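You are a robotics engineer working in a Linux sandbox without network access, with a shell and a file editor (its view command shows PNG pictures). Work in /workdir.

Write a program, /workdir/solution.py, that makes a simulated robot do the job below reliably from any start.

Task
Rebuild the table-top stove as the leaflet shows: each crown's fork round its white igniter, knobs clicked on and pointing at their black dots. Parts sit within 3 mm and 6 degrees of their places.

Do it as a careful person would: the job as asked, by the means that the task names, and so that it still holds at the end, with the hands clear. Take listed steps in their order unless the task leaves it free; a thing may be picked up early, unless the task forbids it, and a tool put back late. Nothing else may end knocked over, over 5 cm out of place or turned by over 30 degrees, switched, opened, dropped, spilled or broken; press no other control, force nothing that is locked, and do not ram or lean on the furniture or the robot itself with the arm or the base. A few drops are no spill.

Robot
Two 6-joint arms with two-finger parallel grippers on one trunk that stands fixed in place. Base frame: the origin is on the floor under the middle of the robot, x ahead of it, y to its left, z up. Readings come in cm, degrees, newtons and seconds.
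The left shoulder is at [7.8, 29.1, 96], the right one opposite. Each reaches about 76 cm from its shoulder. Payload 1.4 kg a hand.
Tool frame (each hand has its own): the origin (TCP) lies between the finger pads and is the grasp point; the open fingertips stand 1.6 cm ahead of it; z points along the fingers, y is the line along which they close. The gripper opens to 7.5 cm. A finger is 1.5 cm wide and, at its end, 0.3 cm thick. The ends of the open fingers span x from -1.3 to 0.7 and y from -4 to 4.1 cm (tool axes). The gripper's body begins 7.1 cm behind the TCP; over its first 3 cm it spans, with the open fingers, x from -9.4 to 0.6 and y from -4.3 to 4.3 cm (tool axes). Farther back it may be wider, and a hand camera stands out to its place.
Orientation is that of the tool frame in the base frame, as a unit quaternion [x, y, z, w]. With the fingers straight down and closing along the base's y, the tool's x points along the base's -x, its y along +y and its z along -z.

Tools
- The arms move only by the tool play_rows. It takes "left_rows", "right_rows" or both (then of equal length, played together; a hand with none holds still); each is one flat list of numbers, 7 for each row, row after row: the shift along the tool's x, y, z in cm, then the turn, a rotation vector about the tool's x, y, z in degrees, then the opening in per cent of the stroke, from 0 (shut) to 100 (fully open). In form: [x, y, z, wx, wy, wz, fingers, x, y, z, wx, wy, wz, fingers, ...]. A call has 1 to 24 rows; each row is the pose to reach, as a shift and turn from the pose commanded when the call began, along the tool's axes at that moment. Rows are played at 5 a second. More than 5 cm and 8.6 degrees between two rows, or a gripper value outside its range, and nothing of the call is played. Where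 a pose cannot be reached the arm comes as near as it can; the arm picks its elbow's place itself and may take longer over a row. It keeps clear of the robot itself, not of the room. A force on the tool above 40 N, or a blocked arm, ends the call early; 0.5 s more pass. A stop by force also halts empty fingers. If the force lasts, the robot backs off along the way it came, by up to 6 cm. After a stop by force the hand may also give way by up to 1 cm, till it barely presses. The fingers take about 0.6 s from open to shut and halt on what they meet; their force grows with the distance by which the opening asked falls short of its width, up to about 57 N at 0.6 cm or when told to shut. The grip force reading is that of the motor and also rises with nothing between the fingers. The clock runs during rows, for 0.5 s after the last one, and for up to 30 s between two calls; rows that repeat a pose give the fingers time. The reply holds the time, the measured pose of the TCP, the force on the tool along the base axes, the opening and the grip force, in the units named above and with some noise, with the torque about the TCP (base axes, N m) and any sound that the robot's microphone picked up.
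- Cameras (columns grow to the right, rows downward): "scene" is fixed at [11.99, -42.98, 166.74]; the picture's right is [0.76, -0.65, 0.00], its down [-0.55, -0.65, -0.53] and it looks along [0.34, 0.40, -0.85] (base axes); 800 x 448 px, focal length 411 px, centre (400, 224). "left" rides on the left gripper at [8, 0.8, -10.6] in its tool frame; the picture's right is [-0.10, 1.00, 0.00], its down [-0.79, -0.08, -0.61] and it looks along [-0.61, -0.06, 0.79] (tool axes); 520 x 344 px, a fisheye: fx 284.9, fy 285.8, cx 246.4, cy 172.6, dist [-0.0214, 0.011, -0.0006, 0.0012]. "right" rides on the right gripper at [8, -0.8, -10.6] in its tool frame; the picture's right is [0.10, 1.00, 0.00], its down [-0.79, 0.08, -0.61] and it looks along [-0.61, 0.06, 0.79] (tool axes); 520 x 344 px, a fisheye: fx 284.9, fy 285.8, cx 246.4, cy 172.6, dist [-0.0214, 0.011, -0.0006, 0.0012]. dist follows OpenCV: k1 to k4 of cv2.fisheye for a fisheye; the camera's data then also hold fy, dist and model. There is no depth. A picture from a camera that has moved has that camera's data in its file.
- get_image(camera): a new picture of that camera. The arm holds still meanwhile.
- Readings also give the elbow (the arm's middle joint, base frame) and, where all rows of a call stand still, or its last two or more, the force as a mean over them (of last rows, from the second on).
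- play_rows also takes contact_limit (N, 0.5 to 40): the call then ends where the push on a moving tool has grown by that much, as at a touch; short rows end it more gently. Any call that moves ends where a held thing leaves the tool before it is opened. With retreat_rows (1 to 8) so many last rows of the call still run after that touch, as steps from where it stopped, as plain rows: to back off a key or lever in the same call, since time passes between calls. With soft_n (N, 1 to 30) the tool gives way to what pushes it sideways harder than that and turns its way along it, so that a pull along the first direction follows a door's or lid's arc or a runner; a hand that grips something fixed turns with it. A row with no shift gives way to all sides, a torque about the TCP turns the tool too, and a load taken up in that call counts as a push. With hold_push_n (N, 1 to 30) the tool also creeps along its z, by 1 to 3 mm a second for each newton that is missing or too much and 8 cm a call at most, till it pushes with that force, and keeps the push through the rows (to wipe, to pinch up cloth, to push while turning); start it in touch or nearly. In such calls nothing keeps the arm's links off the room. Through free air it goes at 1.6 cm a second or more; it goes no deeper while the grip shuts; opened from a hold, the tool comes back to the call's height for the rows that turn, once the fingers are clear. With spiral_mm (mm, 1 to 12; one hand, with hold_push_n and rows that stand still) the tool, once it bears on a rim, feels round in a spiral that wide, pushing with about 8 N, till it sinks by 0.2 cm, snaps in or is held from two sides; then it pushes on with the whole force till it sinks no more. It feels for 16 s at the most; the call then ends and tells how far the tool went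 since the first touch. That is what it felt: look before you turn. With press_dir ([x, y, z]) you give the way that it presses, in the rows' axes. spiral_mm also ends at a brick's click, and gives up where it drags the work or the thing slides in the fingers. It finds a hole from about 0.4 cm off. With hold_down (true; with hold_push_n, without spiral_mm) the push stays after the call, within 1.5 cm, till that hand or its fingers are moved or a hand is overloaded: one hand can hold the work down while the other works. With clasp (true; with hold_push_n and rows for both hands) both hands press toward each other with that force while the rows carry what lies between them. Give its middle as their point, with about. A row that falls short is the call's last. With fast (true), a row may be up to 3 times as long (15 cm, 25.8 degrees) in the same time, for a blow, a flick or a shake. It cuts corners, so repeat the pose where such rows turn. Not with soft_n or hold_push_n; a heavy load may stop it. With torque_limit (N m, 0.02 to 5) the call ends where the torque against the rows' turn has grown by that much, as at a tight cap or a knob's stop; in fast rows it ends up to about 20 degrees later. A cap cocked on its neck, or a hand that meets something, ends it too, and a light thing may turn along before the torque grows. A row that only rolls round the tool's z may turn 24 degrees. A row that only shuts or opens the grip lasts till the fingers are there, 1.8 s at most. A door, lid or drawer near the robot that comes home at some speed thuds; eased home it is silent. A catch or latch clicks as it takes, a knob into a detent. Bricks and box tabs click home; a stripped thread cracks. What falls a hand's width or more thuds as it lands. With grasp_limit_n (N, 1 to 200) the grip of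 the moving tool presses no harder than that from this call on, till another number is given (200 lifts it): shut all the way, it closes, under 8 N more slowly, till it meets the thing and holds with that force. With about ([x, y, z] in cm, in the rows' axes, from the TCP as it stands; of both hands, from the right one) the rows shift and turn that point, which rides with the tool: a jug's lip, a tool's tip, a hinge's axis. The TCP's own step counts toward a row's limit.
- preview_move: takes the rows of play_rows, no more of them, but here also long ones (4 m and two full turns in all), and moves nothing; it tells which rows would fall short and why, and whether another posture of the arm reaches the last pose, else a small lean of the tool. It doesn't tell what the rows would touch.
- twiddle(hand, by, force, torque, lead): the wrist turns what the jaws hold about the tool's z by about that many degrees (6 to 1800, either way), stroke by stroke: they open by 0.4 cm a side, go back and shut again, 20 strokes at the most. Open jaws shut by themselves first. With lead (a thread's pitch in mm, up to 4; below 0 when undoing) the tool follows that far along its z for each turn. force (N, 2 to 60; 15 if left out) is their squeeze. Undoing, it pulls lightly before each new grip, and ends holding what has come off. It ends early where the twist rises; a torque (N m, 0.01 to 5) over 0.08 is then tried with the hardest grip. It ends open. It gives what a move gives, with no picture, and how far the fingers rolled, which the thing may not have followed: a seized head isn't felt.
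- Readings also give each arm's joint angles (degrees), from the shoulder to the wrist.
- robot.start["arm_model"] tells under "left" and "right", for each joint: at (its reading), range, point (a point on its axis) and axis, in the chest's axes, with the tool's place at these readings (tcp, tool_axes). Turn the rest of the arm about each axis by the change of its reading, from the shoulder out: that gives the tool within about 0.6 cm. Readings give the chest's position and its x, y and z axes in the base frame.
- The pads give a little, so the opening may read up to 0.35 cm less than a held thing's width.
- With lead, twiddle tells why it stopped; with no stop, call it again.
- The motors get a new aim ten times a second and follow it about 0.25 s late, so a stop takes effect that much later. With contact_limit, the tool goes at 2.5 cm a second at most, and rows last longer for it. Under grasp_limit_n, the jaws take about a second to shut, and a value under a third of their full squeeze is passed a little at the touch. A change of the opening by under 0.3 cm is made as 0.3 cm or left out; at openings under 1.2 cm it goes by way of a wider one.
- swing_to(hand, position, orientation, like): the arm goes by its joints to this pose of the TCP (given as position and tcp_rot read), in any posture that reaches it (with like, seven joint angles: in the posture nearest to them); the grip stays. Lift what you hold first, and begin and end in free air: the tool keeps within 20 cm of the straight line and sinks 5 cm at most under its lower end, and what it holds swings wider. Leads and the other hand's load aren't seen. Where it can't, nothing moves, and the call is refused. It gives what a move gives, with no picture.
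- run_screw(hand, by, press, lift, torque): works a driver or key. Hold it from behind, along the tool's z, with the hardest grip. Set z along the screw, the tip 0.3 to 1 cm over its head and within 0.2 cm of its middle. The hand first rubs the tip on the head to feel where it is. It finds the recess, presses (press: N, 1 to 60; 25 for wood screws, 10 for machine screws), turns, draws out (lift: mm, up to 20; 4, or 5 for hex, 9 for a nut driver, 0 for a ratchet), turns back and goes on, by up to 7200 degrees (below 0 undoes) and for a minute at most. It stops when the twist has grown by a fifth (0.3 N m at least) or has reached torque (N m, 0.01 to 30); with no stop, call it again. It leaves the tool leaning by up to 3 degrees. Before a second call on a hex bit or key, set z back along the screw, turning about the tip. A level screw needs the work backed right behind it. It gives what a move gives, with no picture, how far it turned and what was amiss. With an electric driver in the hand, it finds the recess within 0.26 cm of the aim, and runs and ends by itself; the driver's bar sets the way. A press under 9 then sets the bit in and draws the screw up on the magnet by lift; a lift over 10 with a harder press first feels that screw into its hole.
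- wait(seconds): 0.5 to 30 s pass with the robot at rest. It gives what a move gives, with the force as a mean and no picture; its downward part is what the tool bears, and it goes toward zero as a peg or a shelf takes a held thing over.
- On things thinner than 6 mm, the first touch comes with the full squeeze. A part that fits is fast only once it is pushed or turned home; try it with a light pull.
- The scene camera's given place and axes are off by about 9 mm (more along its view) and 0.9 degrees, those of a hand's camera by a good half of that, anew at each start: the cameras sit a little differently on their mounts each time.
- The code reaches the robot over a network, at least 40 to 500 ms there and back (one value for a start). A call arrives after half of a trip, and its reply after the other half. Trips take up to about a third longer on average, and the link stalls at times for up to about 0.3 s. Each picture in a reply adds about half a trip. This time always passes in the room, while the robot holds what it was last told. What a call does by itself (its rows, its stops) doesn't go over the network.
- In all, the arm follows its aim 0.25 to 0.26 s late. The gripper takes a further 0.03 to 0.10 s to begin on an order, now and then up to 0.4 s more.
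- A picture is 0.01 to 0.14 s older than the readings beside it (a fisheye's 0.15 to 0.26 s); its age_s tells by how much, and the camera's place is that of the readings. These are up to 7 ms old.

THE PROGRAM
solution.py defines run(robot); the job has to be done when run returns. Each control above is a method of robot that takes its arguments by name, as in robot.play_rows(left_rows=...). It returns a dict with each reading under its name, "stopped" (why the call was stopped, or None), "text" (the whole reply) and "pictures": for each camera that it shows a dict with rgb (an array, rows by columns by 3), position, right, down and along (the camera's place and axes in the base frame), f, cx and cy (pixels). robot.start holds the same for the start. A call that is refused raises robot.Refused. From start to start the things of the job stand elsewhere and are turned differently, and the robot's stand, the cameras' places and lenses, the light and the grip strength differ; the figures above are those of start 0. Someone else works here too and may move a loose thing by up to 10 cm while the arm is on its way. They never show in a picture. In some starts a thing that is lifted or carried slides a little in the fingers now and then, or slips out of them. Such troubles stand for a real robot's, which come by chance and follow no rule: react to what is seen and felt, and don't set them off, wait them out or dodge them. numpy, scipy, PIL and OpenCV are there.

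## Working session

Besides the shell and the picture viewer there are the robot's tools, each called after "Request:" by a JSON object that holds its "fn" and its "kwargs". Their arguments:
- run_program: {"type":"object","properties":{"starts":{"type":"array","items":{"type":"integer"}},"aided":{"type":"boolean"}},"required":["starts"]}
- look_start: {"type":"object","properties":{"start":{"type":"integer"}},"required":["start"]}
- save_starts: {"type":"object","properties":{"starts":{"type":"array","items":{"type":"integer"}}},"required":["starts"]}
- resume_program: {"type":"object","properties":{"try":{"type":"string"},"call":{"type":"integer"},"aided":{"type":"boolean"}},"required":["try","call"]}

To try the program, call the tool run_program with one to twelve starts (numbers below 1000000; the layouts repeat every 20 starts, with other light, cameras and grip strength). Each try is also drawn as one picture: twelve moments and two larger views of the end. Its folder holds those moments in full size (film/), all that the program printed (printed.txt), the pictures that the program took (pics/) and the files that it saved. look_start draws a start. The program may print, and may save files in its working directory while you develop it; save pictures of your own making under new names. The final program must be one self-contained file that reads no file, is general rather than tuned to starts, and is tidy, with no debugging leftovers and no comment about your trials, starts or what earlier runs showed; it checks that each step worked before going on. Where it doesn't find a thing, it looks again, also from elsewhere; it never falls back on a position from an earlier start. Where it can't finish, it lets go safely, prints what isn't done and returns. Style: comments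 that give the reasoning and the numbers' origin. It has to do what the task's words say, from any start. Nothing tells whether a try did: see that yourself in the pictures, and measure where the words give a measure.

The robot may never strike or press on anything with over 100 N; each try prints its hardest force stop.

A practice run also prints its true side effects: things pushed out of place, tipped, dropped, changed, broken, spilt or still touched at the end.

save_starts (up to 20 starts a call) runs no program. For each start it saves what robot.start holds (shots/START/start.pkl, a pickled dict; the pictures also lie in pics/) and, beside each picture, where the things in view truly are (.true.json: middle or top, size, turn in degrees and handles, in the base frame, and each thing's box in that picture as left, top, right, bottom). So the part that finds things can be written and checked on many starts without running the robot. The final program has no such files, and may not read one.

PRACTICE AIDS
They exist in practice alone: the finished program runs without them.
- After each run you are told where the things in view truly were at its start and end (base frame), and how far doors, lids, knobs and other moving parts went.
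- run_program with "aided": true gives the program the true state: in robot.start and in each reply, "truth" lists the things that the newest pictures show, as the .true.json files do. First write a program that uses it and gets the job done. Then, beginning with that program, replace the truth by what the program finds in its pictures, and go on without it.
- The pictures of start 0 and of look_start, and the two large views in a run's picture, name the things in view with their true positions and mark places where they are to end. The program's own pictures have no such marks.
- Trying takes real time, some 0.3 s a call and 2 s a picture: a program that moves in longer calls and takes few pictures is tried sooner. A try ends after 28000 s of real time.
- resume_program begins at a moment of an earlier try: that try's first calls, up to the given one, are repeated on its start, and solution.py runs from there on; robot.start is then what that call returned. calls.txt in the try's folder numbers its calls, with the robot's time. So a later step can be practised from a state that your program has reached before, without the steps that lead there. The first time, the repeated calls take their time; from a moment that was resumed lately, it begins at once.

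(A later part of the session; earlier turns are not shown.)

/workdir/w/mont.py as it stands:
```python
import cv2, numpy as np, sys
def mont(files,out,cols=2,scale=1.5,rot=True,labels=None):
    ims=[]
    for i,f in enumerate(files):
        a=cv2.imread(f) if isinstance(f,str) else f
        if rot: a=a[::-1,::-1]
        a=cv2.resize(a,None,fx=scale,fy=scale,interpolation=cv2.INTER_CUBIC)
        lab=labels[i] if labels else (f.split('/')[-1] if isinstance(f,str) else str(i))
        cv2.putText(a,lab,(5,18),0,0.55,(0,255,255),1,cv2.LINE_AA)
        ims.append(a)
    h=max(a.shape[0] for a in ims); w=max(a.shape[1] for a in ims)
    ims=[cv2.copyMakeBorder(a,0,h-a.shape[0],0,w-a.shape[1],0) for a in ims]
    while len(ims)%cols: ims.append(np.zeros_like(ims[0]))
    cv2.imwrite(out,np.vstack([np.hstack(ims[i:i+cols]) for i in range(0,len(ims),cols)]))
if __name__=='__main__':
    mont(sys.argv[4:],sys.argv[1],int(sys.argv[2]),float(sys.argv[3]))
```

```bash
cd /workdir && ls . src w runs && cat src/00_head.py src/10_geom.py src/12_kin.py
```

```text
.:
pics
runs
shots
solution.py
src
start0
w

runs:
002_start11
003_start0
004_start0
005_start0
006_start1
006_start13
006_start2
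006_start4
006_start7
006_start9
007_start0

src:
00_head.py
10_geom.py
12_kin.py
15_models.py
20_vision.py
25_parts.py

w:
D.pkl
a.png
acal.py
acal2.py
acal3.py
acal4.py
b.png
ba1.py
cal1.py
cal2.py
cal3.py
cal4.py
cal5.py
cam.py
core.py
crops.py
det.pkl
e2.py
e3.py
e4.py
e5.py
f2.pkl
fcal.py
fcal2.py
fing.py
fing2.py
g2.pkl
g3.pkl
g4.pkl
gam.py
gcal.py
ical.py
jit.py
kin.py
lg.py
m0.png
m10.png
mods.py
mont.py
old
old_10_geom.py
old_20_vision.py
oldcore.py
p5.pkl
pmods.py
poses1.pkl
t1.py
t2.py
t3.py
t4.py
t5.py
t6.py
t7.py
xlib.py
import itertools

import cv2
import numpy as np
from scipy.ndimage import gaussian_filter1d
from scipy.spatial import ConvexHull
from scipy.spatial.transform import Rotation


# ----------------------------------------------------------------------------------------------
# Poses: 4 x 4 matrices, lengths in cm, angles in degrees.
# ----------------------------------------------------------------------------------------------

def pose(position=(0, 0, 0), axes=None):
    T = np.eye(4)
    T[:3, 3] = position
    if axes is not None:
        T[:3, :3] = axes
    return T


def turn(x=0.0, y=0.0, z=0.0):
    """The rotation matrix of a rotation vector."""
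    return cv2.Rodrigues(np.radians([x, y, z]))[0]


def upright(x, y, z, yaw=0.0):
    return pose((x, y, z), turn(z=yaw))


def inverse(T):
    return pose(-T[:3, :3].T @ T[:3, 3], T[:3, :3].T)


def carry(T, points):
    return np.asarray(points, float) @ T[:3, :3].T + T[:3, 3]


def step(v):
    """The pose that a small shift (3) and turn (3) stand for."""
    return pose(v[:3], turn(*v[3:]))


def unstep(T):
    return np.r_[T[:3, 3], Rotation.from_matrix(T[:3, :3]).as_rotvec(degrees=True)]


def shifted(T, by):
    return pose(by) @ T


def yaw_of(T):
    return np.degrees(np.arctan2(T[1, 0], T[0, 0]))


def lean_of(T):
    return np.degrees(np.arccos(np.clip(T[2, 2], -1, 1)))


def wrap(angle, period=360.0):
    return (angle + period / 2) % period - period / 2


def norm(v):
    return np.linalg.norm(v, axis=-1)


def bearing(v):
    return np.degrees(np.arctan2(v[1], v[0]))


def level(angle):
    """The level unit vector with this bearing."""
    return np.array([np.cos(np.radians(angle)), np.sin(np.radians(angle)), 0.0])


def unit(v):
    return v / (norm(v)[..., None] + 1e-12)


# ----------------------------------------------------------------------------------------------
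# Shapes: the edges that a camera sees of a thing, and convex solids for what the thing hides.
# ----------------------------------------------------------------------------------------------

class Shape:
    def __init__(self):
        self.solids, self.walls = [], []
        self.points, self.tangents = np.zeros((2, 0, 3))

    def solid(self, corners):
        corners = np.asarray(corners, float)
        planes = ConvexHull(corners).equations
        planes = planes[np.unique(planes.round(4) + 0.0, axis=0, return_index=True)[1]]
        middle = corners.mean(0)
        self.solids.append((planes, middle, norm(corners - middle).max()))

    def add(self, points, tangents):
        self.points, self.tangents = np.vstack([self.points, points]), np.vstack([self.tangents, tangents])

    def line(self, a, b, count):
        a, b = np.asarray(a, float), np.asarray(b, float)
        self.add(a + (np.arange(count)[:, None] + 0.5) / count * (b - a), np.tile(unit(b - a), (count, 1)))

    def path(self, corners, count):
        for a, b in zip(corners, corners[1:]):
            self.line(a, b, count)

    def circle(self, x, y, z, radius, count):
        a = (np.arange(count) + 0.5) * 2 * np.pi / count
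        self.add(np.c_[x + radius * np.cos(a), y + radius * np.sin(a), np.full(count, z)],
                 np.c_[-np.sin(a), np.cos(a), 0 * a])

    def box(self, low, high, counts=(0, 0, 0), yaw=0.0):
        """A box, with so many samples on its edges along x, y and z."""
        picks = np.array(list(itertools.product((0, 1), repeat=3)))
        corners = np.where(picks, high, low) @ turn(z=yaw).T
        self.solid(corners)
        for i, j in itertools.combinations(range(8), 2):
            differs = np.flatnonzero(picks[i] != picks[j])
            if len(differs) == 1 and counts[differs[0]]:
                self.line(corners[i], corners[j], counts[differs[0]])

    def lathe(self, x, y, profile, counts, wall=True):
        """A convex solid of revolution from its (radius, height) corners, with samples on each."""
        self.solid([(x, y, z) + r * level(a) for r, z in profile for a in np.arange(16) * 22.5])
        for (r, z), count in zip(profile, counts):
            if count:
                self.circle(x, y, z, r, count)
        if wall:
            self.walls.append((x, y, *profile[0], *profile[1]))

    def edges(self, eye):
        """Points and tangents of all creases, and of the round walls' outlines as seen from eye."""
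        points, tangents = [self.points], [self.tangents]
        share = np.array([[0.15], [0.38], [0.62], [0.85]])
        for x, y, r0, z0, r1, z1 in self.walls:
            away = eye[:2] - (x, y)
            radius = r0 + (r1 - r0) * (eye[2] - z0) / (z1 - z0)
            half = np.degrees(np.arccos(np.clip(radius / (norm(away) + 1e-9), -1, 1)))
            for side in (-1, 1):
                out = level(bearing(away) + side * half)
                a, b = (x, y, z0) + r0 * out, (x, y, z1) + r1 * out
                points.append(a + share * (b - a))
                tangents.append(np.tile(unit(b - a), (4, 1)))
        return np.vstack(points), np.vstack(tangents)

    def hides(self, eye, points, grow):
        """Which points have one of the solids, grown by so much, between them and the eye."""
        hidden = np.zeros(len(points), bool)
        rays = eye - points
        ways = unit(rays)
        for planes, middle, radius in self.solids:
            near = np.flatnonzero((eye - middle) @ (eye - middle) - (ways @ (eye - middle)) ** 2
                                  < (radius + 2 * abs(grow)) ** 2)
            if len(near):
                outside = points[near] @ planes[:, :3].T + planes[:, 3] - grow
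                rate = rays[near] @ planes[:, :3].T
                crossing = -outside / np.where(np.abs(rate) < 1e-9, 1e-9, rate)
                enters = np.where(rate < -1e-9, crossing, 0).max(1)
                leaves = np.where(rate < -1e-9, 1, crossing).min(1)
                hidden[near] |= np.maximum(enters, 0) < np.minimum(leaves, 1)
        return hidden


# ----------------------------------------------------------------------------------------------
# The arm's geometry, from robot.start["arm_model"]: a turret, three parallel pitch joints, a
# sideways wrist joint and a roll. side is 1 for the left arm and -1 for its mirror image.
# ----------------------------------------------------------------------------------------------

DOWN = np.diag([-1.0, 1.0, -1.0])
UPPER_ARM, FOREARM, WRIST = 26.4, np.array([-6.0, 0.0, 24.5]), 7.4
WRIST_TO_TCP = np.array([4.4, 0.0, 16.63])
STRAIGHT = np.degrees(np.arctan2(-FOREARM[0], FOREARM[2]))  # the elbow's reading when it is straight
LOWEST, HIGHEST = np.array([[-148, -88, STRAIGHT, -88, 2, -118], [173, 118, 175, 88, 178, 118]])


def turret(side):
    return np.array([6.0, 30.0 * side, 96.0])


def leaning(heading, tilt):
    """Tool axes with the fingers tilted from straight down towards this heading, the camera behind."""
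    return turn(z=heading) @ turn(y=-tilt) @ DOWN


def forward(side, q):
    T = upright(*turret(side), -side * q[0])
    for link, joint in (((2, 0, 0), turn(y=q[1])), ((0, 0, UPPER_ARM), turn(y=q[2])), (FOREARM, turn(y=q[3] - 180)),
                        ((0, 0, -WRIST), turn(x=side * (q[4] - 90)) @ turn(z=side * q[5]) @ DOWN)):
        T = T @ pose(link, joint)
    return T @ pose(WRIST_TO_TCP)


def joints_for(side, T):
    """The elbow-up joint angles for poses T (..., 4, 4), and how many cm of reach are left over."""
    wrist = T[..., :3, 3] - T[..., :3, :3] @ WRIST_TO_TCP - turret(side)
    azimuth = np.arctan2(wrist[..., 1], wrist[..., 0])
    c, s = np.cos(azimuth)[..., None], np.sin(azimuth)[..., None]
    R = T[..., :3, :3] @ DOWN
    x, y, z = c * R[..., 0, :] + s * R[..., 1, :], c * R[..., 1, :] - s * R[..., 0, :], R[..., 2, :]
    pitch, sideways = np.arctan2(x[..., 2], z[..., 2]), np.arcsin(np.clip(-y[..., 2], -1, 1))
    out = norm(wrist[..., :2]) - 2 + WRIST * np.sin(pitch)
    up = wrist[..., 2] + WRIST * np.cos(pitch)
    span, forearm = np.hypot(out, up), norm(FOREARM)
    bend = np.arccos(np.clip((span ** 2 - UPPER_ARM ** 2 - forearm ** 2) / (2 * UPPER_ARM * forearm), -1, 1))
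    shoulder = np.arctan2(out, up) - np.arctan2(forearm * np.sin(bend), UPPER_ARM + forearm * np.cos(bend))
    elbow = bend + np.radians(STRAIGHT)
    q = np.stack([-side * azimuth, shoulder, elbow, pitch + np.pi - shoulder - elbow, np.pi / 2 + side * sideways,
                  side * np.arctan2(y[..., 0], y[..., 1])], axis=-1)
    return np.degrees(q), UPPER_ARM + forearm - span


def jacobian(side, q):
    """Shift (cm) and turn (degrees) of the tool along its own axes for a degree of each joint."""
    back = inverse(forward(side, q))
    return np.stack([unstep(back @ forward(side, q + d)) for d in np.eye(6) * 0.01], axis=1) / 0.01
```

```bash
cd /workdir && cat src/15_models.py src/20_vision.py
```

```text
# ----------------------------------------------------------------------------------------------
# The stove, its parts and the hand. The sizes are measured from close-up pictures.
# The stove's frame lies in the middle of its top, x away from the knobs, y towards the large
# burner. A part's frame lies in the middle of its foot and has the stove's axes when it is home.
# ----------------------------------------------------------------------------------------------

STOVE_HEIGHT = 4.75                   # of its top over the table
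STATIONS = (14.0, -14.0, 0.0)         # y of the large, the medium and the small burner
BURNER_X, SPINDLE_X = 3.0, -7.6
PLATE_TOP, CROWN_HEIGHT, SPIGOT = 0.57, 1.6, 0.53
CROWN_RADII = (2.79, 2.34, 1.89)


def stove_shape():
    s = Shape()
    s.box((-10.85, -21.3, -3.85), (10.55, 21.3, 0))
    # The rounded rim shines differently from each side, so it gets few samples.
    s.path([(-10.85, -21.33, 0), (10.55, -21.33, 0), (10.55, 21.33, 0), (-10.85, 21.33, 0), (-10.85, -21.33, 0)], 22)
    s.path([(10.6, -21.43, -3.83), (-10.95, -21.43, -3.83), (-10.95, 21.43, -3.83), (10.6, 21.43, -3.83)], 22)
    for y, boss, igniter in zip(STATIONS, (1.535, 1.19, 0.83), (3.55, 3.05, 2.6)):
        s.lathe(BURNER_X, y, [(5.33, 0), (5.33, 0.37), (5.1, PLATE_TOP)], (64, 64, 64), wall=False)
        s.lathe(BURNER_X, y, [(boss, PLATE_TOP), (boss, 1.2), (boss - 0.12, 1.35)], (24, 24, 24))
        s.circle(BURNER_X, y, 1.35, 0.23, 8)
        s.lathe(BURNER_X - igniter, y, [(0.2, PLATE_TOP), (0.2, 1.8)], ())
        s.circle(-5.0, y, 0, 0.245, 12)
        s.lathe(SPINDLE_X, y, [(1.19, 0), (1.19, 0.18)], (0, 28), wall=False)
        s.lathe(SPINDLE_X, y, [(0.275, 0.18), (0.275, 1.26), (0.175, 1.36)], (0, 0, 8))
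        for tip, foot, aside, half in ((-7.13, -7.89, 2.68, 0.3), (-9.0, -9.59, 1.9, 0.23), (-9.78, -10.29, 0, 0.17)):
            flame = [(tip, y + aside, 0), (foot, y + aside + half, 0), (foot, y + aside - half, 0)]
            s.path(flame + flame[:1], 3)
    return s


def crown_shape(radius, hole):
    s = Shape()
    s.lathe(0, 0, [(radius, 0), (radius, CROWN_HEIGHT - 0.01)], (48, 48))
    s.circle(0, 0, CROWN_HEIGHT - 0.01, hole, 32)
    for y in (-0.735, 0.365):
        s.box((-radius - 1.19, y, 0), (-radius + 0.1, y + 0.37, 0.42), (5, 2, 2))
    return s


def disc_shape(radius):
    s = Shape()
    s.lathe(0, 0, [(radius, SPIGOT), (radius, 1.0), (0.7 * radius, 1.1), (0.1, 1.2)], (48, 48))
    return s


def support_shape():
    s = Shape()
    for a in range(0, 360, 15):
        s.solid([r * level(b) + (0, 0, z) for b in (a, a + 15) for r in (5.45, 6.1) for z in (0, 0.71)])
    for radius, z in itertools.product((5.4, 6.1), (0, 0.71)):
        s.circle(0, 0, z, radius, 72)
    for yaw in (45, 135, 225, 315):
        s.box((5.49, -0.3, 0.71), (6.07, 0.3, 3.3), (0, 0, 6), yaw)
        s.box((2.46, -0.3, 3.3), (6.07, 0.3, 4.2), (8, 2, 2), yaw)
    return s


def knob_shape():
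    s = Shape()
    s.lathe(0, 0, [(1.745, 0), (1.585, 2.37)], (36, 48))
    s.line((0.19, -0.175, 2.4), (0.19, 0.175, 2.4), 2)
    for y in (-0.175, 0.175):
        s.line((0.19, y, 2.4), (1.5, y, 2.4), 8)
    return s


def finger_outlines(width):
    """The fingers' outer front edges, tips and inner back edges, in the tool's frame."""
    s = Shape()
    for side in (-1, 1):
        def at(corners):
            return [(x, side * (width / 2 + y), z) for x, y, z in corners]
        s.path(at([(0.65, 0.215, 1.6), (0.5, 0.54, 0.4), (0.465, 0.745, -0.7), (0.5, 1.435, -2.5),
                   (0.42, 2.285, -4.3), (0.755, 2.34, -5.6)]), 8)
        s.path(at([(0.65, 0.04, 1.6), (0.65, 0.16, 1.6)]), 3)
        if width > 2:
            s.path(at([(-0.745, 0, 1.6), (-1.77, 0, 0.5), (-3.0, 0.09, -0.8), (-4.28, 0.175, -2.2)]), 8)
    return s


# Cuts through a finger from its tip back: z, x of its back edge, thickness at its front edge.
FINGER_CUTS = ((1.6, -0.75, 0.25), (-0.7, -3.0, 0.75), (-4.3, -6.8, 2.3), (-7.0, -9.4, 2.4))


def hand_shape(width):
    s = Shape()
    for side, cuts in itertools.product((-1, 1), zip(FINGER_CUTS, FINGER_CUTS[1:])):
        s.solid([(x, side * (width / 2 + y), z) for z, back, thick in cuts
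                 for x, y in ((0.6, 0), (0.6, thick), (back, 0), (back, 0.3))])
    s.box((-9.4, -6.2, -12), (0.9, 6.2, -5.9))
    return s


def hand_points(width):
    """Points on the outside of the hand, in the tool's frame, and the radius of a ball round each."""
    z = np.array([1.6, 0.6, -0.7, -1.9, -3.1, -4.3, -5.9])
    back, thick = (np.interp(-z, -np.array(FINGER_CUTS)[:, 0], np.array(FINGER_CUTS)[:, k]) for k in (1, 2))
    balls = [np.c_[x + 0 * z, side * (width / 2 + y + 0 * z), z, 0 * z] for side in (-1, 1)
             for x, y in ((0.65, thick), (back / 2, thick / 2), (back, 0.25))]
    balls += [[(x, y, -7.4, 1.5) for x in (-0.6, -4, -7.9) for y in (-4.7, -2, 2, 4.7)]]
    balls += [[(3, 0, -12, 1.2), (6, 0, -12, 1.2), (8.9, -0.8, -11.8, 1.65), (8.9, 0.8, -11.8, 1.65)]]  # the camera
    balls += [[(-4.4, 0, -12, 4.5), (-4.4, 0, -16.6, 4.5)]]
    balls = np.vstack(balls)
    return balls[:, :3], balls[:, 3]


def leaflet_shape():
    s = Shape()
    s.solid([(x, y, z) for y in (-21, 21) for x, z in ((15, -STOVE_HEIGHT), (34, -STOVE_HEIGHT), (25, 21))])
    return s


FINGER_CORNER = np.array([0.65, 0.0, 1.6])  # the lowest point of a finger that tilts forward
STOVE, LEAFLET = stove_shape(), leaflet_shape()


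# ----------------------------------------------------------------------------------------------
# Pictures, and fitting shapes to their edges.
# ----------------------------------------------------------------------------------------------

FAINT_STEP = 5.0  # grey levels per pixel: above the grain of the wood and of the cameras


class View:
    """A picture with its lens, and what is known of the camera's place."""

    def __init__(self, picture):
        self.image = picture['rgb'].astype(np.float32)
        self.focal = np.array([picture['f'], picture.get('fy', picture['f'])])
        self.centre = np.array([picture['cx'], picture['cy']])
        self.bend = picture.get('dist') if picture.get('model') == 'fisheye' else None
        axes = np.array([picture['right'], picture['down'], picture['along']]).T
        self.told = pose(picture['position'], Rotation.from_matrix(axes).as_matrix())
        self.room = None    # the stove's frame as seen from the camera
        self.blockers = []  # (shape, pose in the camera's frame) of what may hide a thing
        smooth = cv2.GaussianBlur(self.image, (0, 0), 0.8)
        gy, gx = np.gradient(smooth, axis=(0, 1))
        tensor = np.stack([(gx * gx).sum(2), (gx * gy).sum(2), (gy * gy).sum(2)], axis=2)
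        # Direction and strength of the edges; the strength levels off, so that faint edges count too.
        self.grain = tensor / (tensor[..., :1] + tensor[..., 2:] + FAINT_STEP ** 2)

    def pixels(self, points):
        """Where points in the camera's frame show."""
        x, z = points[..., :2], points[..., 2:]
        if self.bend is None:
            return x / np.maximum(z, 1e-3) * self.focal + self.centre
        r = norm(x)[..., None] + 1e-9
        t = np.arctan2(r, z)
        t = t * np.polyval([*self.bend[::-1], 1], np.minimum(t, 1.3) ** 2)
        return x * t / r * self.focal + self.centre

    def inside(self, uv, margin):
        size = np.array(self.image.shape[1::-1])
        return ((uv > margin) & (uv < size - 1 - margin)).all(-1)

    def sample(self, uv, image=None):
        flat = uv.reshape(-1, uv.shape[-2], 2).astype(np.float32)
        image = self.image if image is None else image
        out = cv2.remap(image, flat[..., 0], flat[..., 1], cv2.INTER_LINEAR, borderMode=cv2.BORDER_REPLICATE)
        return out.reshape(uv.shape[:-1] + image.shape[2:])

    def free(self, points, but=None, grow=0.15):
        """Which points (camera's frame) are in the picture and not behind something."""
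        free = self.inside(self.pixels(points), 4)
        for shape, T in self.blockers:
            if shape is not but and free.any():
                back = inverse(T)
                free[free] = ~shape.hides(back[:3, 3], carry(back, points[free]), grow)
        return free

    def visible_edges(self, shape, T):
        """The samples of a shape, at T in the camera's frame, that can be seen."""
        eye = inverse(T)[:3, 3]
        P, tangents = shape.edges(eye)
        keep = self.free(carry(T, P), but=shape)
        keep[keep] = ~shape.hides(eye, P[keep], -0.02)
        P, tangents = P[keep], tangents[keep]
        uv = self.pixels(carry(T, P))
        along = unit(self.pixels(carry(T, P + 0.01 * tangents)) - uv)
        return P, uv, along[:, ::-1] * (1, -1)

    def colours(self, points):
        """The logarithms of red, green and blue at points (camera's frame), and which of them show."""
        return np.log(self.sample(self.pixels(points)) + 8), self.free(points)

    def ring_scores(self, area, z, templates, cell=0.2):
        """The places on a level plane where the edges run in circles, for each set of radii.

        area is (x from, x to, y from, y to). Gives lists of (score, x, y), the best first.
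        """
        x, y = np.meshgrid(np.arange(*area[:2], 4 * cell), np.arange(*area[2:], 4 * cell), indexing='ij')
        points = carry(self.room, np.stack([x, y, np.full_like(x, z)], axis=2))
        free = self.free(points.reshape(-1, 3)).reshape(x.shape)
        rows, columns = np.indices((4 * x.shape[0] - 3, 4 * x.shape[1] - 3), np.float32) / 4
        uv, free = (cv2.remap(a.astype(np.float32), columns, rows, cv2.INTER_LINEAR) for a in (self.pixels(points), free))
        (ux, vx), (uy, vy) = (np.moveaxis(np.gradient(uv, axis=k), 2, 0) for k in (0, 1))
        xx, xy, yy = np.moveaxis(self.sample(uv, self.grain), 2, 0)
        a = xx * ux * ux + 2 * xy * ux * vx + yy * vx * vx
        b = xx * ux * uy + xy * (ux * vy + uy * vx) + yy * vx * vy
        c = xx * uy * uy + 2 * xy * uy * vy + yy * vy * vy
        strength = (xx + yy) / (a + c + 1e-9) * (free > 0.9)
        found = []
        for radii in templates:
            half = int(1.15 * max(radii) / cell) + 3
            dx, dy = (np.indices((2 * half + 1,) * 2) - half) * cell
            ring = sum(np.exp(-0.5 * ((np.hypot(dx, dy) - r) / max(0.6 * cell, 0.05 * r)) ** 2) / r for r in radii)
            angle = 2 * np.arctan2(dy, dx)
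            score = (cv2.filter2D((a - c) * strength, -1, ring * np.cos(angle), borderType=cv2.BORDER_CONSTANT)
                     + cv2.filter2D(2 * b * strength, -1, ring * np.sin(angle), borderType=cv2.BORDER_CONSTANT)) / ring.sum()
            i, j = np.nonzero((score == cv2.dilate(score, np.ones((15, 15)))) & (score > 0.15))
            found.append(sorted(zip(score[i, j], area[0] + i * cell, area[2] + j * cell), reverse=True))
        return found

    def steps_across(self, uv, normals, reach):
        """Colour steps on a line of +-reach pixels across each sample: offsets and heights."""
        s = np.arange(-reach - 2, reach + 2.01, 0.5)
        line = uv[:, None] + s[:, None] * normals[:, None]
        along = normals[:, None, ::-1] * (1, -1)
        colours = sum(self.sample(line + k * along) for k in (-1.2, 0, 1.2)) / 3
        slope = gaussian_filter1d(colours, 1.3, axis=1, order=1) * 2
        g = norm(slope)
        before, here, after = g[:, 2:-4], g[:, 3:-3], g[:, 4:-2]
        peak = (here > before) & (here >= after)
        offset = s[3:-3] + 0.25 * (before - after) / np.minimum(before - 2 * here + after, -1e-6)
        best = np.argsort(-here * peak, axis=1)[:, :max(2, int(reach * 0.6))]
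        rows = np.arange(len(uv))[:, None]
        return (offset * peak)[rows, best], (here * peak)[rows, best]


class Match:
    """What fit() found: the parameters, their covariance, and how well the edges bear them out."""

    def __init__(self, x, covariance, support, count, score):
        self.x, self.covariance, self.support, self.count, self.score = x, covariance, support, count, score


def gather(terms, x, reach):
    """Edge candidates near each visible sample, and how the samples move with the parameters."""
    J, offsets, weights, owners = [], [], [], []
    for i, (view, shape, place) in enumerate(terms):
        P, uv, normals = view.visible_edges(shape, place(x))
        if not len(P):
            continue
        J.append(np.stack([((view.pixels(carry(place(x + d), P)) - uv) * normals).sum(1) / 1e-3
                           for d in np.eye(len(x)) * 1e-3], axis=1))
        offset, height = view.steps_across(uv, normals, reach)
        offsets.append(offset)
        weights.append(height ** 2 / (height ** 2 + FAINT_STEP ** 2))
        owners.append(np.full(len(P), i))
    return [np.concatenate(a) for a in (J, offsets, weights, owners)] if J else None


def settle(J, offsets, weights, pull, x, starts, widths):
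    """Soft matching of samples to candidates, narrowed step by step, from several starts at once."""
    d = starts - x
    for width in widths:
        miss = offsets - (d @ J.T)[..., None]
        near = weights * np.exp(-0.5 * (miss / width) ** 2)
        total = near.sum(-1) + 0.25
        sure = near.sum(-1) / total
        noise = 3 * max(width, 1.0) ** 2  # neighbouring samples err together
        H = (J.T * sure[:, None]) @ J / noise + pull
        g = ((near * offsets).sum(-1) / total) @ J / noise - pull @ x
        d = np.linalg.solve(H, g[..., None])[..., 0]
    score = np.log(total / 0.25).sum(1) - 0.5 * (((x + d) @ pull) * (x + d)).sum(1)
    best = score.argmax()
    return x + d[best], H[best], near[best].max(-1), score[best]


def fit(terms, prior, reach=8, tries=12):
    """Fits parameters x, zero but for the prior (covariance or deviations), to edges in pictures.

    Each term is (view, shape, place), where place(x) is the shape's pose in the camera's frame.
    """
    prior = np.diag(np.square(prior)) if np.ndim(prior) == 1 else prior
    pull = np.linalg.inv(prior)
    x = np.zeros(len(pull))
    for wide in (True, False, False):
        found = gather(terms, x, reach if wide else 3)
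        if found is None:
            return Match(x, prior, np.zeros(len(terms)), np.zeros(len(terms)), 0.0)
        J, offsets, weights, owners = found
        starts, widths = x[None], (1.0, 0.8, 0.7, 0.7)
        if wide:
            starts = np.random.default_rng(0).standard_normal((tries, len(x))) @ np.linalg.cholesky(prior).T
            starts *= np.minimum(1, 0.5 * reach / (np.sqrt(((starts @ J.T) ** 2).mean(1, keepdims=True)) + 1e-9))
            starts[0] = 0
            widths = np.geomspace(max(reach / 3.5, 1.0), 0.8, 10)
        x, H, near, score = settle(J, offsets, weights, pull, x, starts, widths)
    count = np.bincount(owners, minlength=len(terms))
    support = np.bincount(owners, near, len(terms)) / np.maximum(count, 1)
    return Match(x, np.linalg.inv(H), support, count, score)
```

```bash
cd /workdir && cat src/25_parts.py w/core.py w/t5.py w/e5.py
```

```text
# ----------------------------------------------------------------------------------------------
# The kinds of part, and finding them in a picture.
# ----------------------------------------------------------------------------------------------

class Kind:
    """What the parts of one kind share; the subclasses hold the figures for each family."""

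    period = 360      # the turn about its axis after which a part looks the same; 0 for any turn
    fork = 0.0        # how far something stands out beyond the radius
    inset = 0.0       # how far from the axis, towards the hand, the fingers take it
    squeeze = 40      # N
    approach = 0.8    # gap between the part and each open finger

    def __init__(self, name, shape, radius, rings):
        self.name, self.shape, self.radius, self.rings = name, shape, radius, rings
        self.width = 2 * radius  # between the fingers
        self.body = Shape()
        self.body.lathe(0, 0, [(radius, 0), (radius, self.ring_height)], ())

    def skin(self, eye):
        """Points on the part that show its own colour to an eye at this place."""
        facing = bearing(eye) + np.linspace(-65, 65, 9)
        return np.array([self.radius * level(a) + (0, 0, share * self.height) for a in facing for share in (0.25, 0.85)])

    def tint(self, view, T):
        """The part's colour over that of its surroundings, as logarithms, or None if either is hidden."""
        own, shows = view.colours(carry(T, self.skin(inverse(T)[:3, 3])))
        around, clear = view.colours(carry(T, [(self.radius + 1.8) * level(a) for a in range(0, 360, 15)]))
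        return np.median(own[shows], 0) - np.median(around[clear], 0) if min(shows.sum(), clear.sum()) >= 4 else None

    def best_turn(self, view, T):
        """The turn about the part's axis at which its fork, mark or bars show, and how plainly they do."""
        yaws = np.arange(0, self.period, 3.0)
        points = np.vstack([self.marker() @ turn(z=yaw).T for yaw in yaws])
        colours, shows = view.colours(carry(T, points))
        shows &= ~self.body.hides(inverse(T)[:3, 3], points, 0)
        if not shows.any():
            return 0.0, 0.0
        value = colours @ self.marker_colour
        # A turn that hides the marker scores 0, and so wins if the marker shows nowhere.
        score = (np.clip(value - np.median(value[shows]) - 0.12, -0.15, 0.5) * shows).reshape(len(yaws), -1).mean(1)
        best = gaussian_filter1d(score, 1.0, mode='wrap').argmax()
        return yaws[best], score[best]

    def grip(self, heading, tilt):
        """The tool's pose in the part's frame for taking it with this heading and tilt."""
        axes = leaning(heading, tilt)
        # Upright pads take a part by their middle, those at 45 degrees right over their lowest corner.
        back = self.inset + 0.7 * max(0.0, 1 - tilt / 45)
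        return pose((0, 0, self.tips) - back * level(heading) - axes @ FINGER_CORNER, axes)

    def grip_cost(self, heading):
        """The cost of taking it with this heading in its own frame."""
        return 0.0


class Crown(Kind):
    height, ring_height, fork, tips = CROWN_HEIGHT, CROWN_HEIGHT, 1.3, 0.5
    marker_colour = (1, 0, -1)  # brass is yellower than wood

    def marker(self):
        return np.array([(-self.radius - x, y, 0.3) for x in (0.35, 0.65, 0.95) for y in (-0.55, 0.55)])

    def grip_cost(self, heading):
        aside = abs(wrap(heading, 180))  # at 90 degrees a finger would close on the fork
        return 0.0 if aside < 40 else 2.0 if aside < 50 else np.inf

    def coloured(self, red, green, blue):
        return red - blue > 0.25 and red - green < 0.55


class Disc(Kind):
    height, ring_height, period, tips = 1.2, 1.0, 0, 0.2

    def skin(self, eye):
        return np.array([share * self.radius * level(a) + (0, 0, 1.1) for a in range(0, 360, 30) for share in (0.3, 0.7)])

    def coloured(self, red, green, blue):
        return green < -0.35 and red - blue < 0.15 or red - blue < -0.15


class Support(Kind):
    height, ring_height, period, inset, tips, squeeze, approach = 4.2, 0.71, 90, 4.3, 2.6, 200, 1.2
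    marker_colour = (0, -0.5, 0)  # black bars

    def __init__(self, *figures):
        super().__init__(*figures)
        self.width = 0.6  # it is taken by one of its four bars

    def marker(self):
        return np.array([r * level(a) + (0, 0, 3.75) for r in (3, 4, 5, 5.7) for a in (45, 135, 225, 315)])

    def grip_cost(self, heading):
        return 0.0 if abs(wrap(heading - 45, 90)) < 1 else np.inf

    def skin(self, eye):
        return np.array([5.75 * level(a) + (0, 0, 0.4) for a in range(0, 360, 10)])

    def coloured(self, red, green, blue):
        return green < -0.4


class Knob(Kind):
    height, ring_height, tips = 2.4, 2.37, 0.8
    marker_colour = (0, 1, 0)  # white on red

    def marker(self):
        return np.array([(x, 0, 2.42) for x in (0.5, 0.75, 1.0, 1.25)])

    def coloured(self, red, green, blue):
        return red - green > 0.55


SIZES = ('large', 'medium', 'small')
CROWNS = [Crown(f'{size} crown', crown_shape(radius, hole), radius, (radius, hole))
          for size, radius, hole in zip(SIZES, CROWN_RADII, (1.57, 1.21, 0.855))]
DISCS = [Disc(f'{size} disc', disc_shape(radius), radius, (radius,)) for size, radius in zip(SIZES, (2.93, 2.48, 2.02))]
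SUPPORT = Support('pan support', support_shape(), 6.1, (5.4, 6.1))
KNOB = Knob('knob', knob_shape(), 1.745, (1.585,))
KINDS = [*CROWNS, *DISCS, SUPPORT, KNOB]
TABLE = (-29, 33, -48, 48)  # the table's top round the stove, with a few cm to spare


class Part:
    """A part at a pose in the stove's frame, and how well a picture bore that out."""

    def __init__(self, kind, place, support=1.0, shown=1.0, distance=0.0):
        self.kind, self.place = kind, place
        self.support, self.shown, self.distance = support, shown, distance  # shares of its edges; cm
        self.turn_seen = True

    def apart(self, other):
        return norm(self.place[:2, 3] - other.place[:2, 3])


def shown(view, kind, place):
    """The share of a part at this pose that lies in the picture and behind nothing else."""
    return view.free(carry(view.room @ place, kind.shape.points[::2]), but=kind.shape).mean()


def refine(view, kind, place, prior, reach):
    """Fits a part near this pose. prior is over shifts and turns along the part's own axes."""
    T = view.room @ place
    match = fit([(view, kind.shape, lambda x: T @ step(x))], prior, reach)
    place = place @ step(match.x)
    return Part(kind, place, match.support[0], shown(view, kind, place), norm(T[:3, 3]))


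def standing(view, kind, place):
    """The part that stands near this pose, at any turn, or None if the colours there are wrong."""
    tint = kind.tint(view, view.room @ place)
    if tint is None or not kind.coloured(*tint):
        return None
    part = refine(view, kind, place, (0.4, 0.4, 0.1, 0.3, 0.3, 0.01), 6)
    if kind.period:
        yaw, plain = kind.best_turn(view, view.room @ part.place)
        part = refine(view, kind, part.place @ upright(0, 0, 0, yaw), (0.2, 0.2, 0.1, 0.3, 0.3, 2), 4)
        part.turn_seen = plain > 0.08
    return part


def detect(view, z=-STOVE_HEIGHT, area=TABLE, kinds=KINDS):
    """All parts that a picture shows standing at this height, near enough to tell their sizes apart."""
    found = []
    for ring_height in {kind.ring_height for kind in kinds}:
        family = [kind for kind in kinds if kind.ring_height == ring_height]
        for kind, spots in zip(family, view.ring_scores(area, z + ring_height, [kind.rings for kind in family])):
            near = [upright(x, y, z) for _, x, y in spots if norm(carry(view.room, (x, y, z))) < 52]
            found += [standing(view, kind, place) for place in near[:14]]
    parts = []
    for part in sorted((p for p in found if p and p.support > 0.55 and p.shown > 0.5),
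                       key=lambda p: -p.support - (p.kind is SUPPORT)):
        if all(part.apart(other) > 0.8 * (part.kind.radius + other.kind.radius) for other in parts):
            parts.append(part)
    return parts
import glob,os,sys,pickle
for f in sorted(glob.glob('/workdir/src/[0-9]*.py')): exec(compile(open(f).read(),f,'exec'))
np.set_printoptions(precision=2,suppress=True,linewidth=220)
from mont import mont
def draw(view,items,scale=3,crop=None):
    im=cv2.resize(view.image.astype(np.uint8)[:,:,::-1],None,fx=scale,fy=scale,interpolation=cv2.INTER_CUBIC)
    cols=[(0,255,0),(255,0,255),(255,255,0),(0,255,255)]
    for i,(shape,T) in enumerate(items):
        P,uv,n=view.visible_edges(shape,T)
        for u in uv: cv2.circle(im,tuple(np.round(((u+0.5)*scale-0.5)*8).astype(int)),6 if scale>=2 else 3,cols[i%4],-1,cv2.LINE_AA,3)
    if crop is not None:
        x0,y0,x1,y1=[int(c*scale) for c in crop]; im=im[max(y0,0):y1,max(x0,0):x1]
    return im
from core import *
import time
G4,Ts=pickle.load(open('g4.pkl','rb')); F,M=pickle.load(open('f2.pkl','rb'))
A0={h:inverse(step(np.array(a))) for h,a in {'left':[8,.79,-10.56,-28.49,-31.37,91.78],'right':[7.91,-.77,-10.73,-30.59,-27.74,81.1]}.items()}
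def truths(T):
    St=upright(*T[0]['centre'][:2],74+STOVE_HEIGHT,T[0]['yaw']+90); out=[]
    for t in T[1:]:
        k=[k for k in KINDS if all(w in t['name'] for w in k.name.split())]
        if not k: continue
        k=k[0]; yaw=t['yaw']+(90 if k.period==360 else 0); c=np.r_[t['centre'][:2],t['foot_top_z'][0]]
        if isinstance(k,Crown): c+=0.6*level(yaw)
        out.append(Part(k,inverse(St)@upright(*c,yaw)))
    return out
LEAF=Shape(); LEAF.solid([(x,y,z) for y in(-21,21) for x,z in((15,-4.75),(34,-4.75),(25,21))])
def allviews():
  for run in sorted(glob.glob('../runs/006_*')):
    L=pickle.load(open(run+'/log.pkl','rb')); tr=truths(L[0]['truth'])
    for e in L:
        if 'pic' in e and e.get('hand'):
            h=e['hand']; T,sup,cnt=Ts[run,h,e['tag']]
            if cnt<200: continue
            v=View(e['pic']); v.room=T@pose((.146,0,0)); v.blockers=[(hand_shape(e['r'][h+'_width']),A0[h]@M[run[-7:]+h]),(STOVE,v.room),(LEAF,v.room)]; v.key=(run[-7:],h,e['tag'])
            yield v,tr
if __name__=='__main__':
    import collections
    st=collections.Counter(); t0=time.time(); n=0
    for v,tr in allviews():
        if v.key[2] not in('high','high2','v1','v8','v11','v12','v13','v15'): continue
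        n+=1; found=[]
        for p in detect(v):
            t=min(tr,key=p.apart); ok=t.kind is p.kind and p.apart(t)<1.2; fam=type(p.kind).__name__
            if ok:
                found.append(t); e=abs(wrap(yaw_of(p.place)-yaw_of(t.place),p.kind.period or 1))
                st[fam,'seen' if p.turn_seen else 'guess','<4' if e<4 else '<12' if e<12 else '<40' if e<40 else 'bad']+=1
            else: print('false',v.key,p.kind.name,t.kind.name,round(p.apart(t),1),round(p.support,2),round(p.shown,2),int(p.distance))
        for t in tr:
            if shown(v,t.kind,t.place)>.8 and norm((v.room@t.place)[:3,3])<48 and not any(a is t for a in found): print('miss',v.key,t.kind.name,int(norm((v.room@t.place)[:3,3])),round(shown(v,t.kind,t.place),2))
    print('time/view',(time.time()-t0)/n,sorted(st.items()))
import pickle
LOG=[]
class A:
    def __init__(s,robot,n):
        s.robot=robot; s.n=n; s.side=1 if n=='left' else -1; s.take(robot.start); s.aim=s.q.copy(); s.op=100
    def take(s,r,tag=''):
        n=s.n; s.r=r; s.T=pose(r[n+'_position'],Rotation.from_quat(r[n+'_tcp_rot']).as_matrix()); q=np.delete(r[n+'_joint angles'],2)
        J=jacobian(s.side,q)[:3]; e=unstep(inverse(forward(s.side,q))@s.T)[:3]; s.q=q+J.T@np.linalg.solve(J@J.T+0.02*np.eye(3),e)
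        if tag: LOG.append(dict(tag=tag,hand=n,aim=s.aim.copy(),q=s.q.copy(),T=s.T,r={k:v for k,v in r.items() if k!='pictures'}))
    def swing(s,T):
        s.aim=joints_for(s.side,T)[0]; s.take(s.robot.swing_to(hand=s.n,position=T[:3,3].tolist(),orientation=Rotation.from_matrix(T[:3,:3]).as_quat().tolist()),'swing')
    def play(s,qs,tag='play',**kw):
        b=inverse(forward(s.side,s.aim)); rows=[float(x) for q in qs for x in(*unstep(b@forward(s.side,q)),s.op)]
        r=s.robot.play_rows(**{s.n+'_rows':rows},**kw); s.aim=np.array(qs[-1]); s.take(r,tag)
        if r['stopped']: print(tag,r['stopped'])
    def go(s,T,n=4,tag='go'):
        q=joints_for(s.side,T)[0]; s.play([s.aim+(q-s.aim)*f for f in np.arange(1,n+1)/n],tag)
    def pic(s,tag):
        LOG.append(dict(tag=tag,hand=s.n,pic=s.robot.get_image(camera=s.n)['pictures'][s.n],T=s.T,r={k:v for k,v in s.r.items() if k!='pictures'}))
def run(robot):
    try: main(robot)
    finally: pickle.dump(LOG,open('log.pkl','wb'))
def main(robot):
    L=A(robot,'left'); R=A(robot,'right'); R.swing(pose((28,-40,100),leaning(0,0)))
    x,y=robot.start['truth'][0]['centre'][:2]
    L.swing(pose((40,20,90),leaning(60,0))); L.go(pose((40,20,90),leaning(-80,0)),20)
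    for i,t in enumerate((0,0,0.5,3)):
        if t: L.take(robot.wait(seconds=t),'wait')
        L.pic(f'jit{i}')
    L.go(pose((40,20,90),leaning(60,0)),20); L.take(robot.wait(seconds=2),'wait'); L.pic('jit4')
    T0=pose((62,14,86),leaning(-16,36)); L.go(T0,20); rng=np.random.default_rng(0)
    for ax in range(3):
        for d in (0.1,0.2,0.3,0.5,0.8,0.7,0.6,0.5,0.3,0,-0.4,-0.2,0):
            L.go(shifted(T0,np.eye(3)[ax]*d),1,f'step{ax} {d}')
    L.take(robot.wait(seconds=3),'creep')
    q0=joints_for(1,T0)[0]
    for k in range(6):
        L.go(shifted(T0,rng.normal(size=3)*1.0*(1,1,1)-(0.5,0,0)),3); L.go(T0,3,'plain')
    for amp in(0.6,1.2):
      for k in range(5):
        L.go(shifted(T0,rng.normal(size=3)*1.0-(0.5,0,0)),3); L.go(T0,3)
        L.play([q0+np.array([.6,.8,.8,1,1,1])*amp*(1-i/12)*(1 if i//2%2 else -1) for i in range(13)],f'dither{amp}')
    for k in range(4):
        L.go(shifted(T0,rng.normal(size=3)*1.0-(0.5,0,0)),3); L.go(shifted(T0,(0,0,2)),3); L.go(T0,5,'above')
    # press on the stove top with shut fingers
    L.op=0; T1=pose((x-3,y+7,80.8),leaning(-20,30)); L.go(shifted(T1,(0,0,4)),8); L.go(T1,6); L.go(shifted(T1,(0,0,-1.2)),4,'touch')
    q1=L.aim.copy(); J=jacobian(1,L.q)[:3]; K=np.array([80,80,80,10,10,10.])
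    for Fw in((0,0,-4),(0,0,-8),(0,0,-14),(0,0,-20),(3,0,-20),(-3,0,-20),(0,3,-20),(0,-3,-20),(0,0,-20),(0,0,-28),(0,0,-10),(0,0,0)):
        q=q1+np.degrees((J.T@L.T[:3,:3].T@Fw)*1.8/np.pi/K); L.play([L.aim+(q-L.aim)*f for f in(.25,.5,.75,1,1,1)],f'press{Fw}')
    L.go(shifted(T1,(0,0,5)),6)
```

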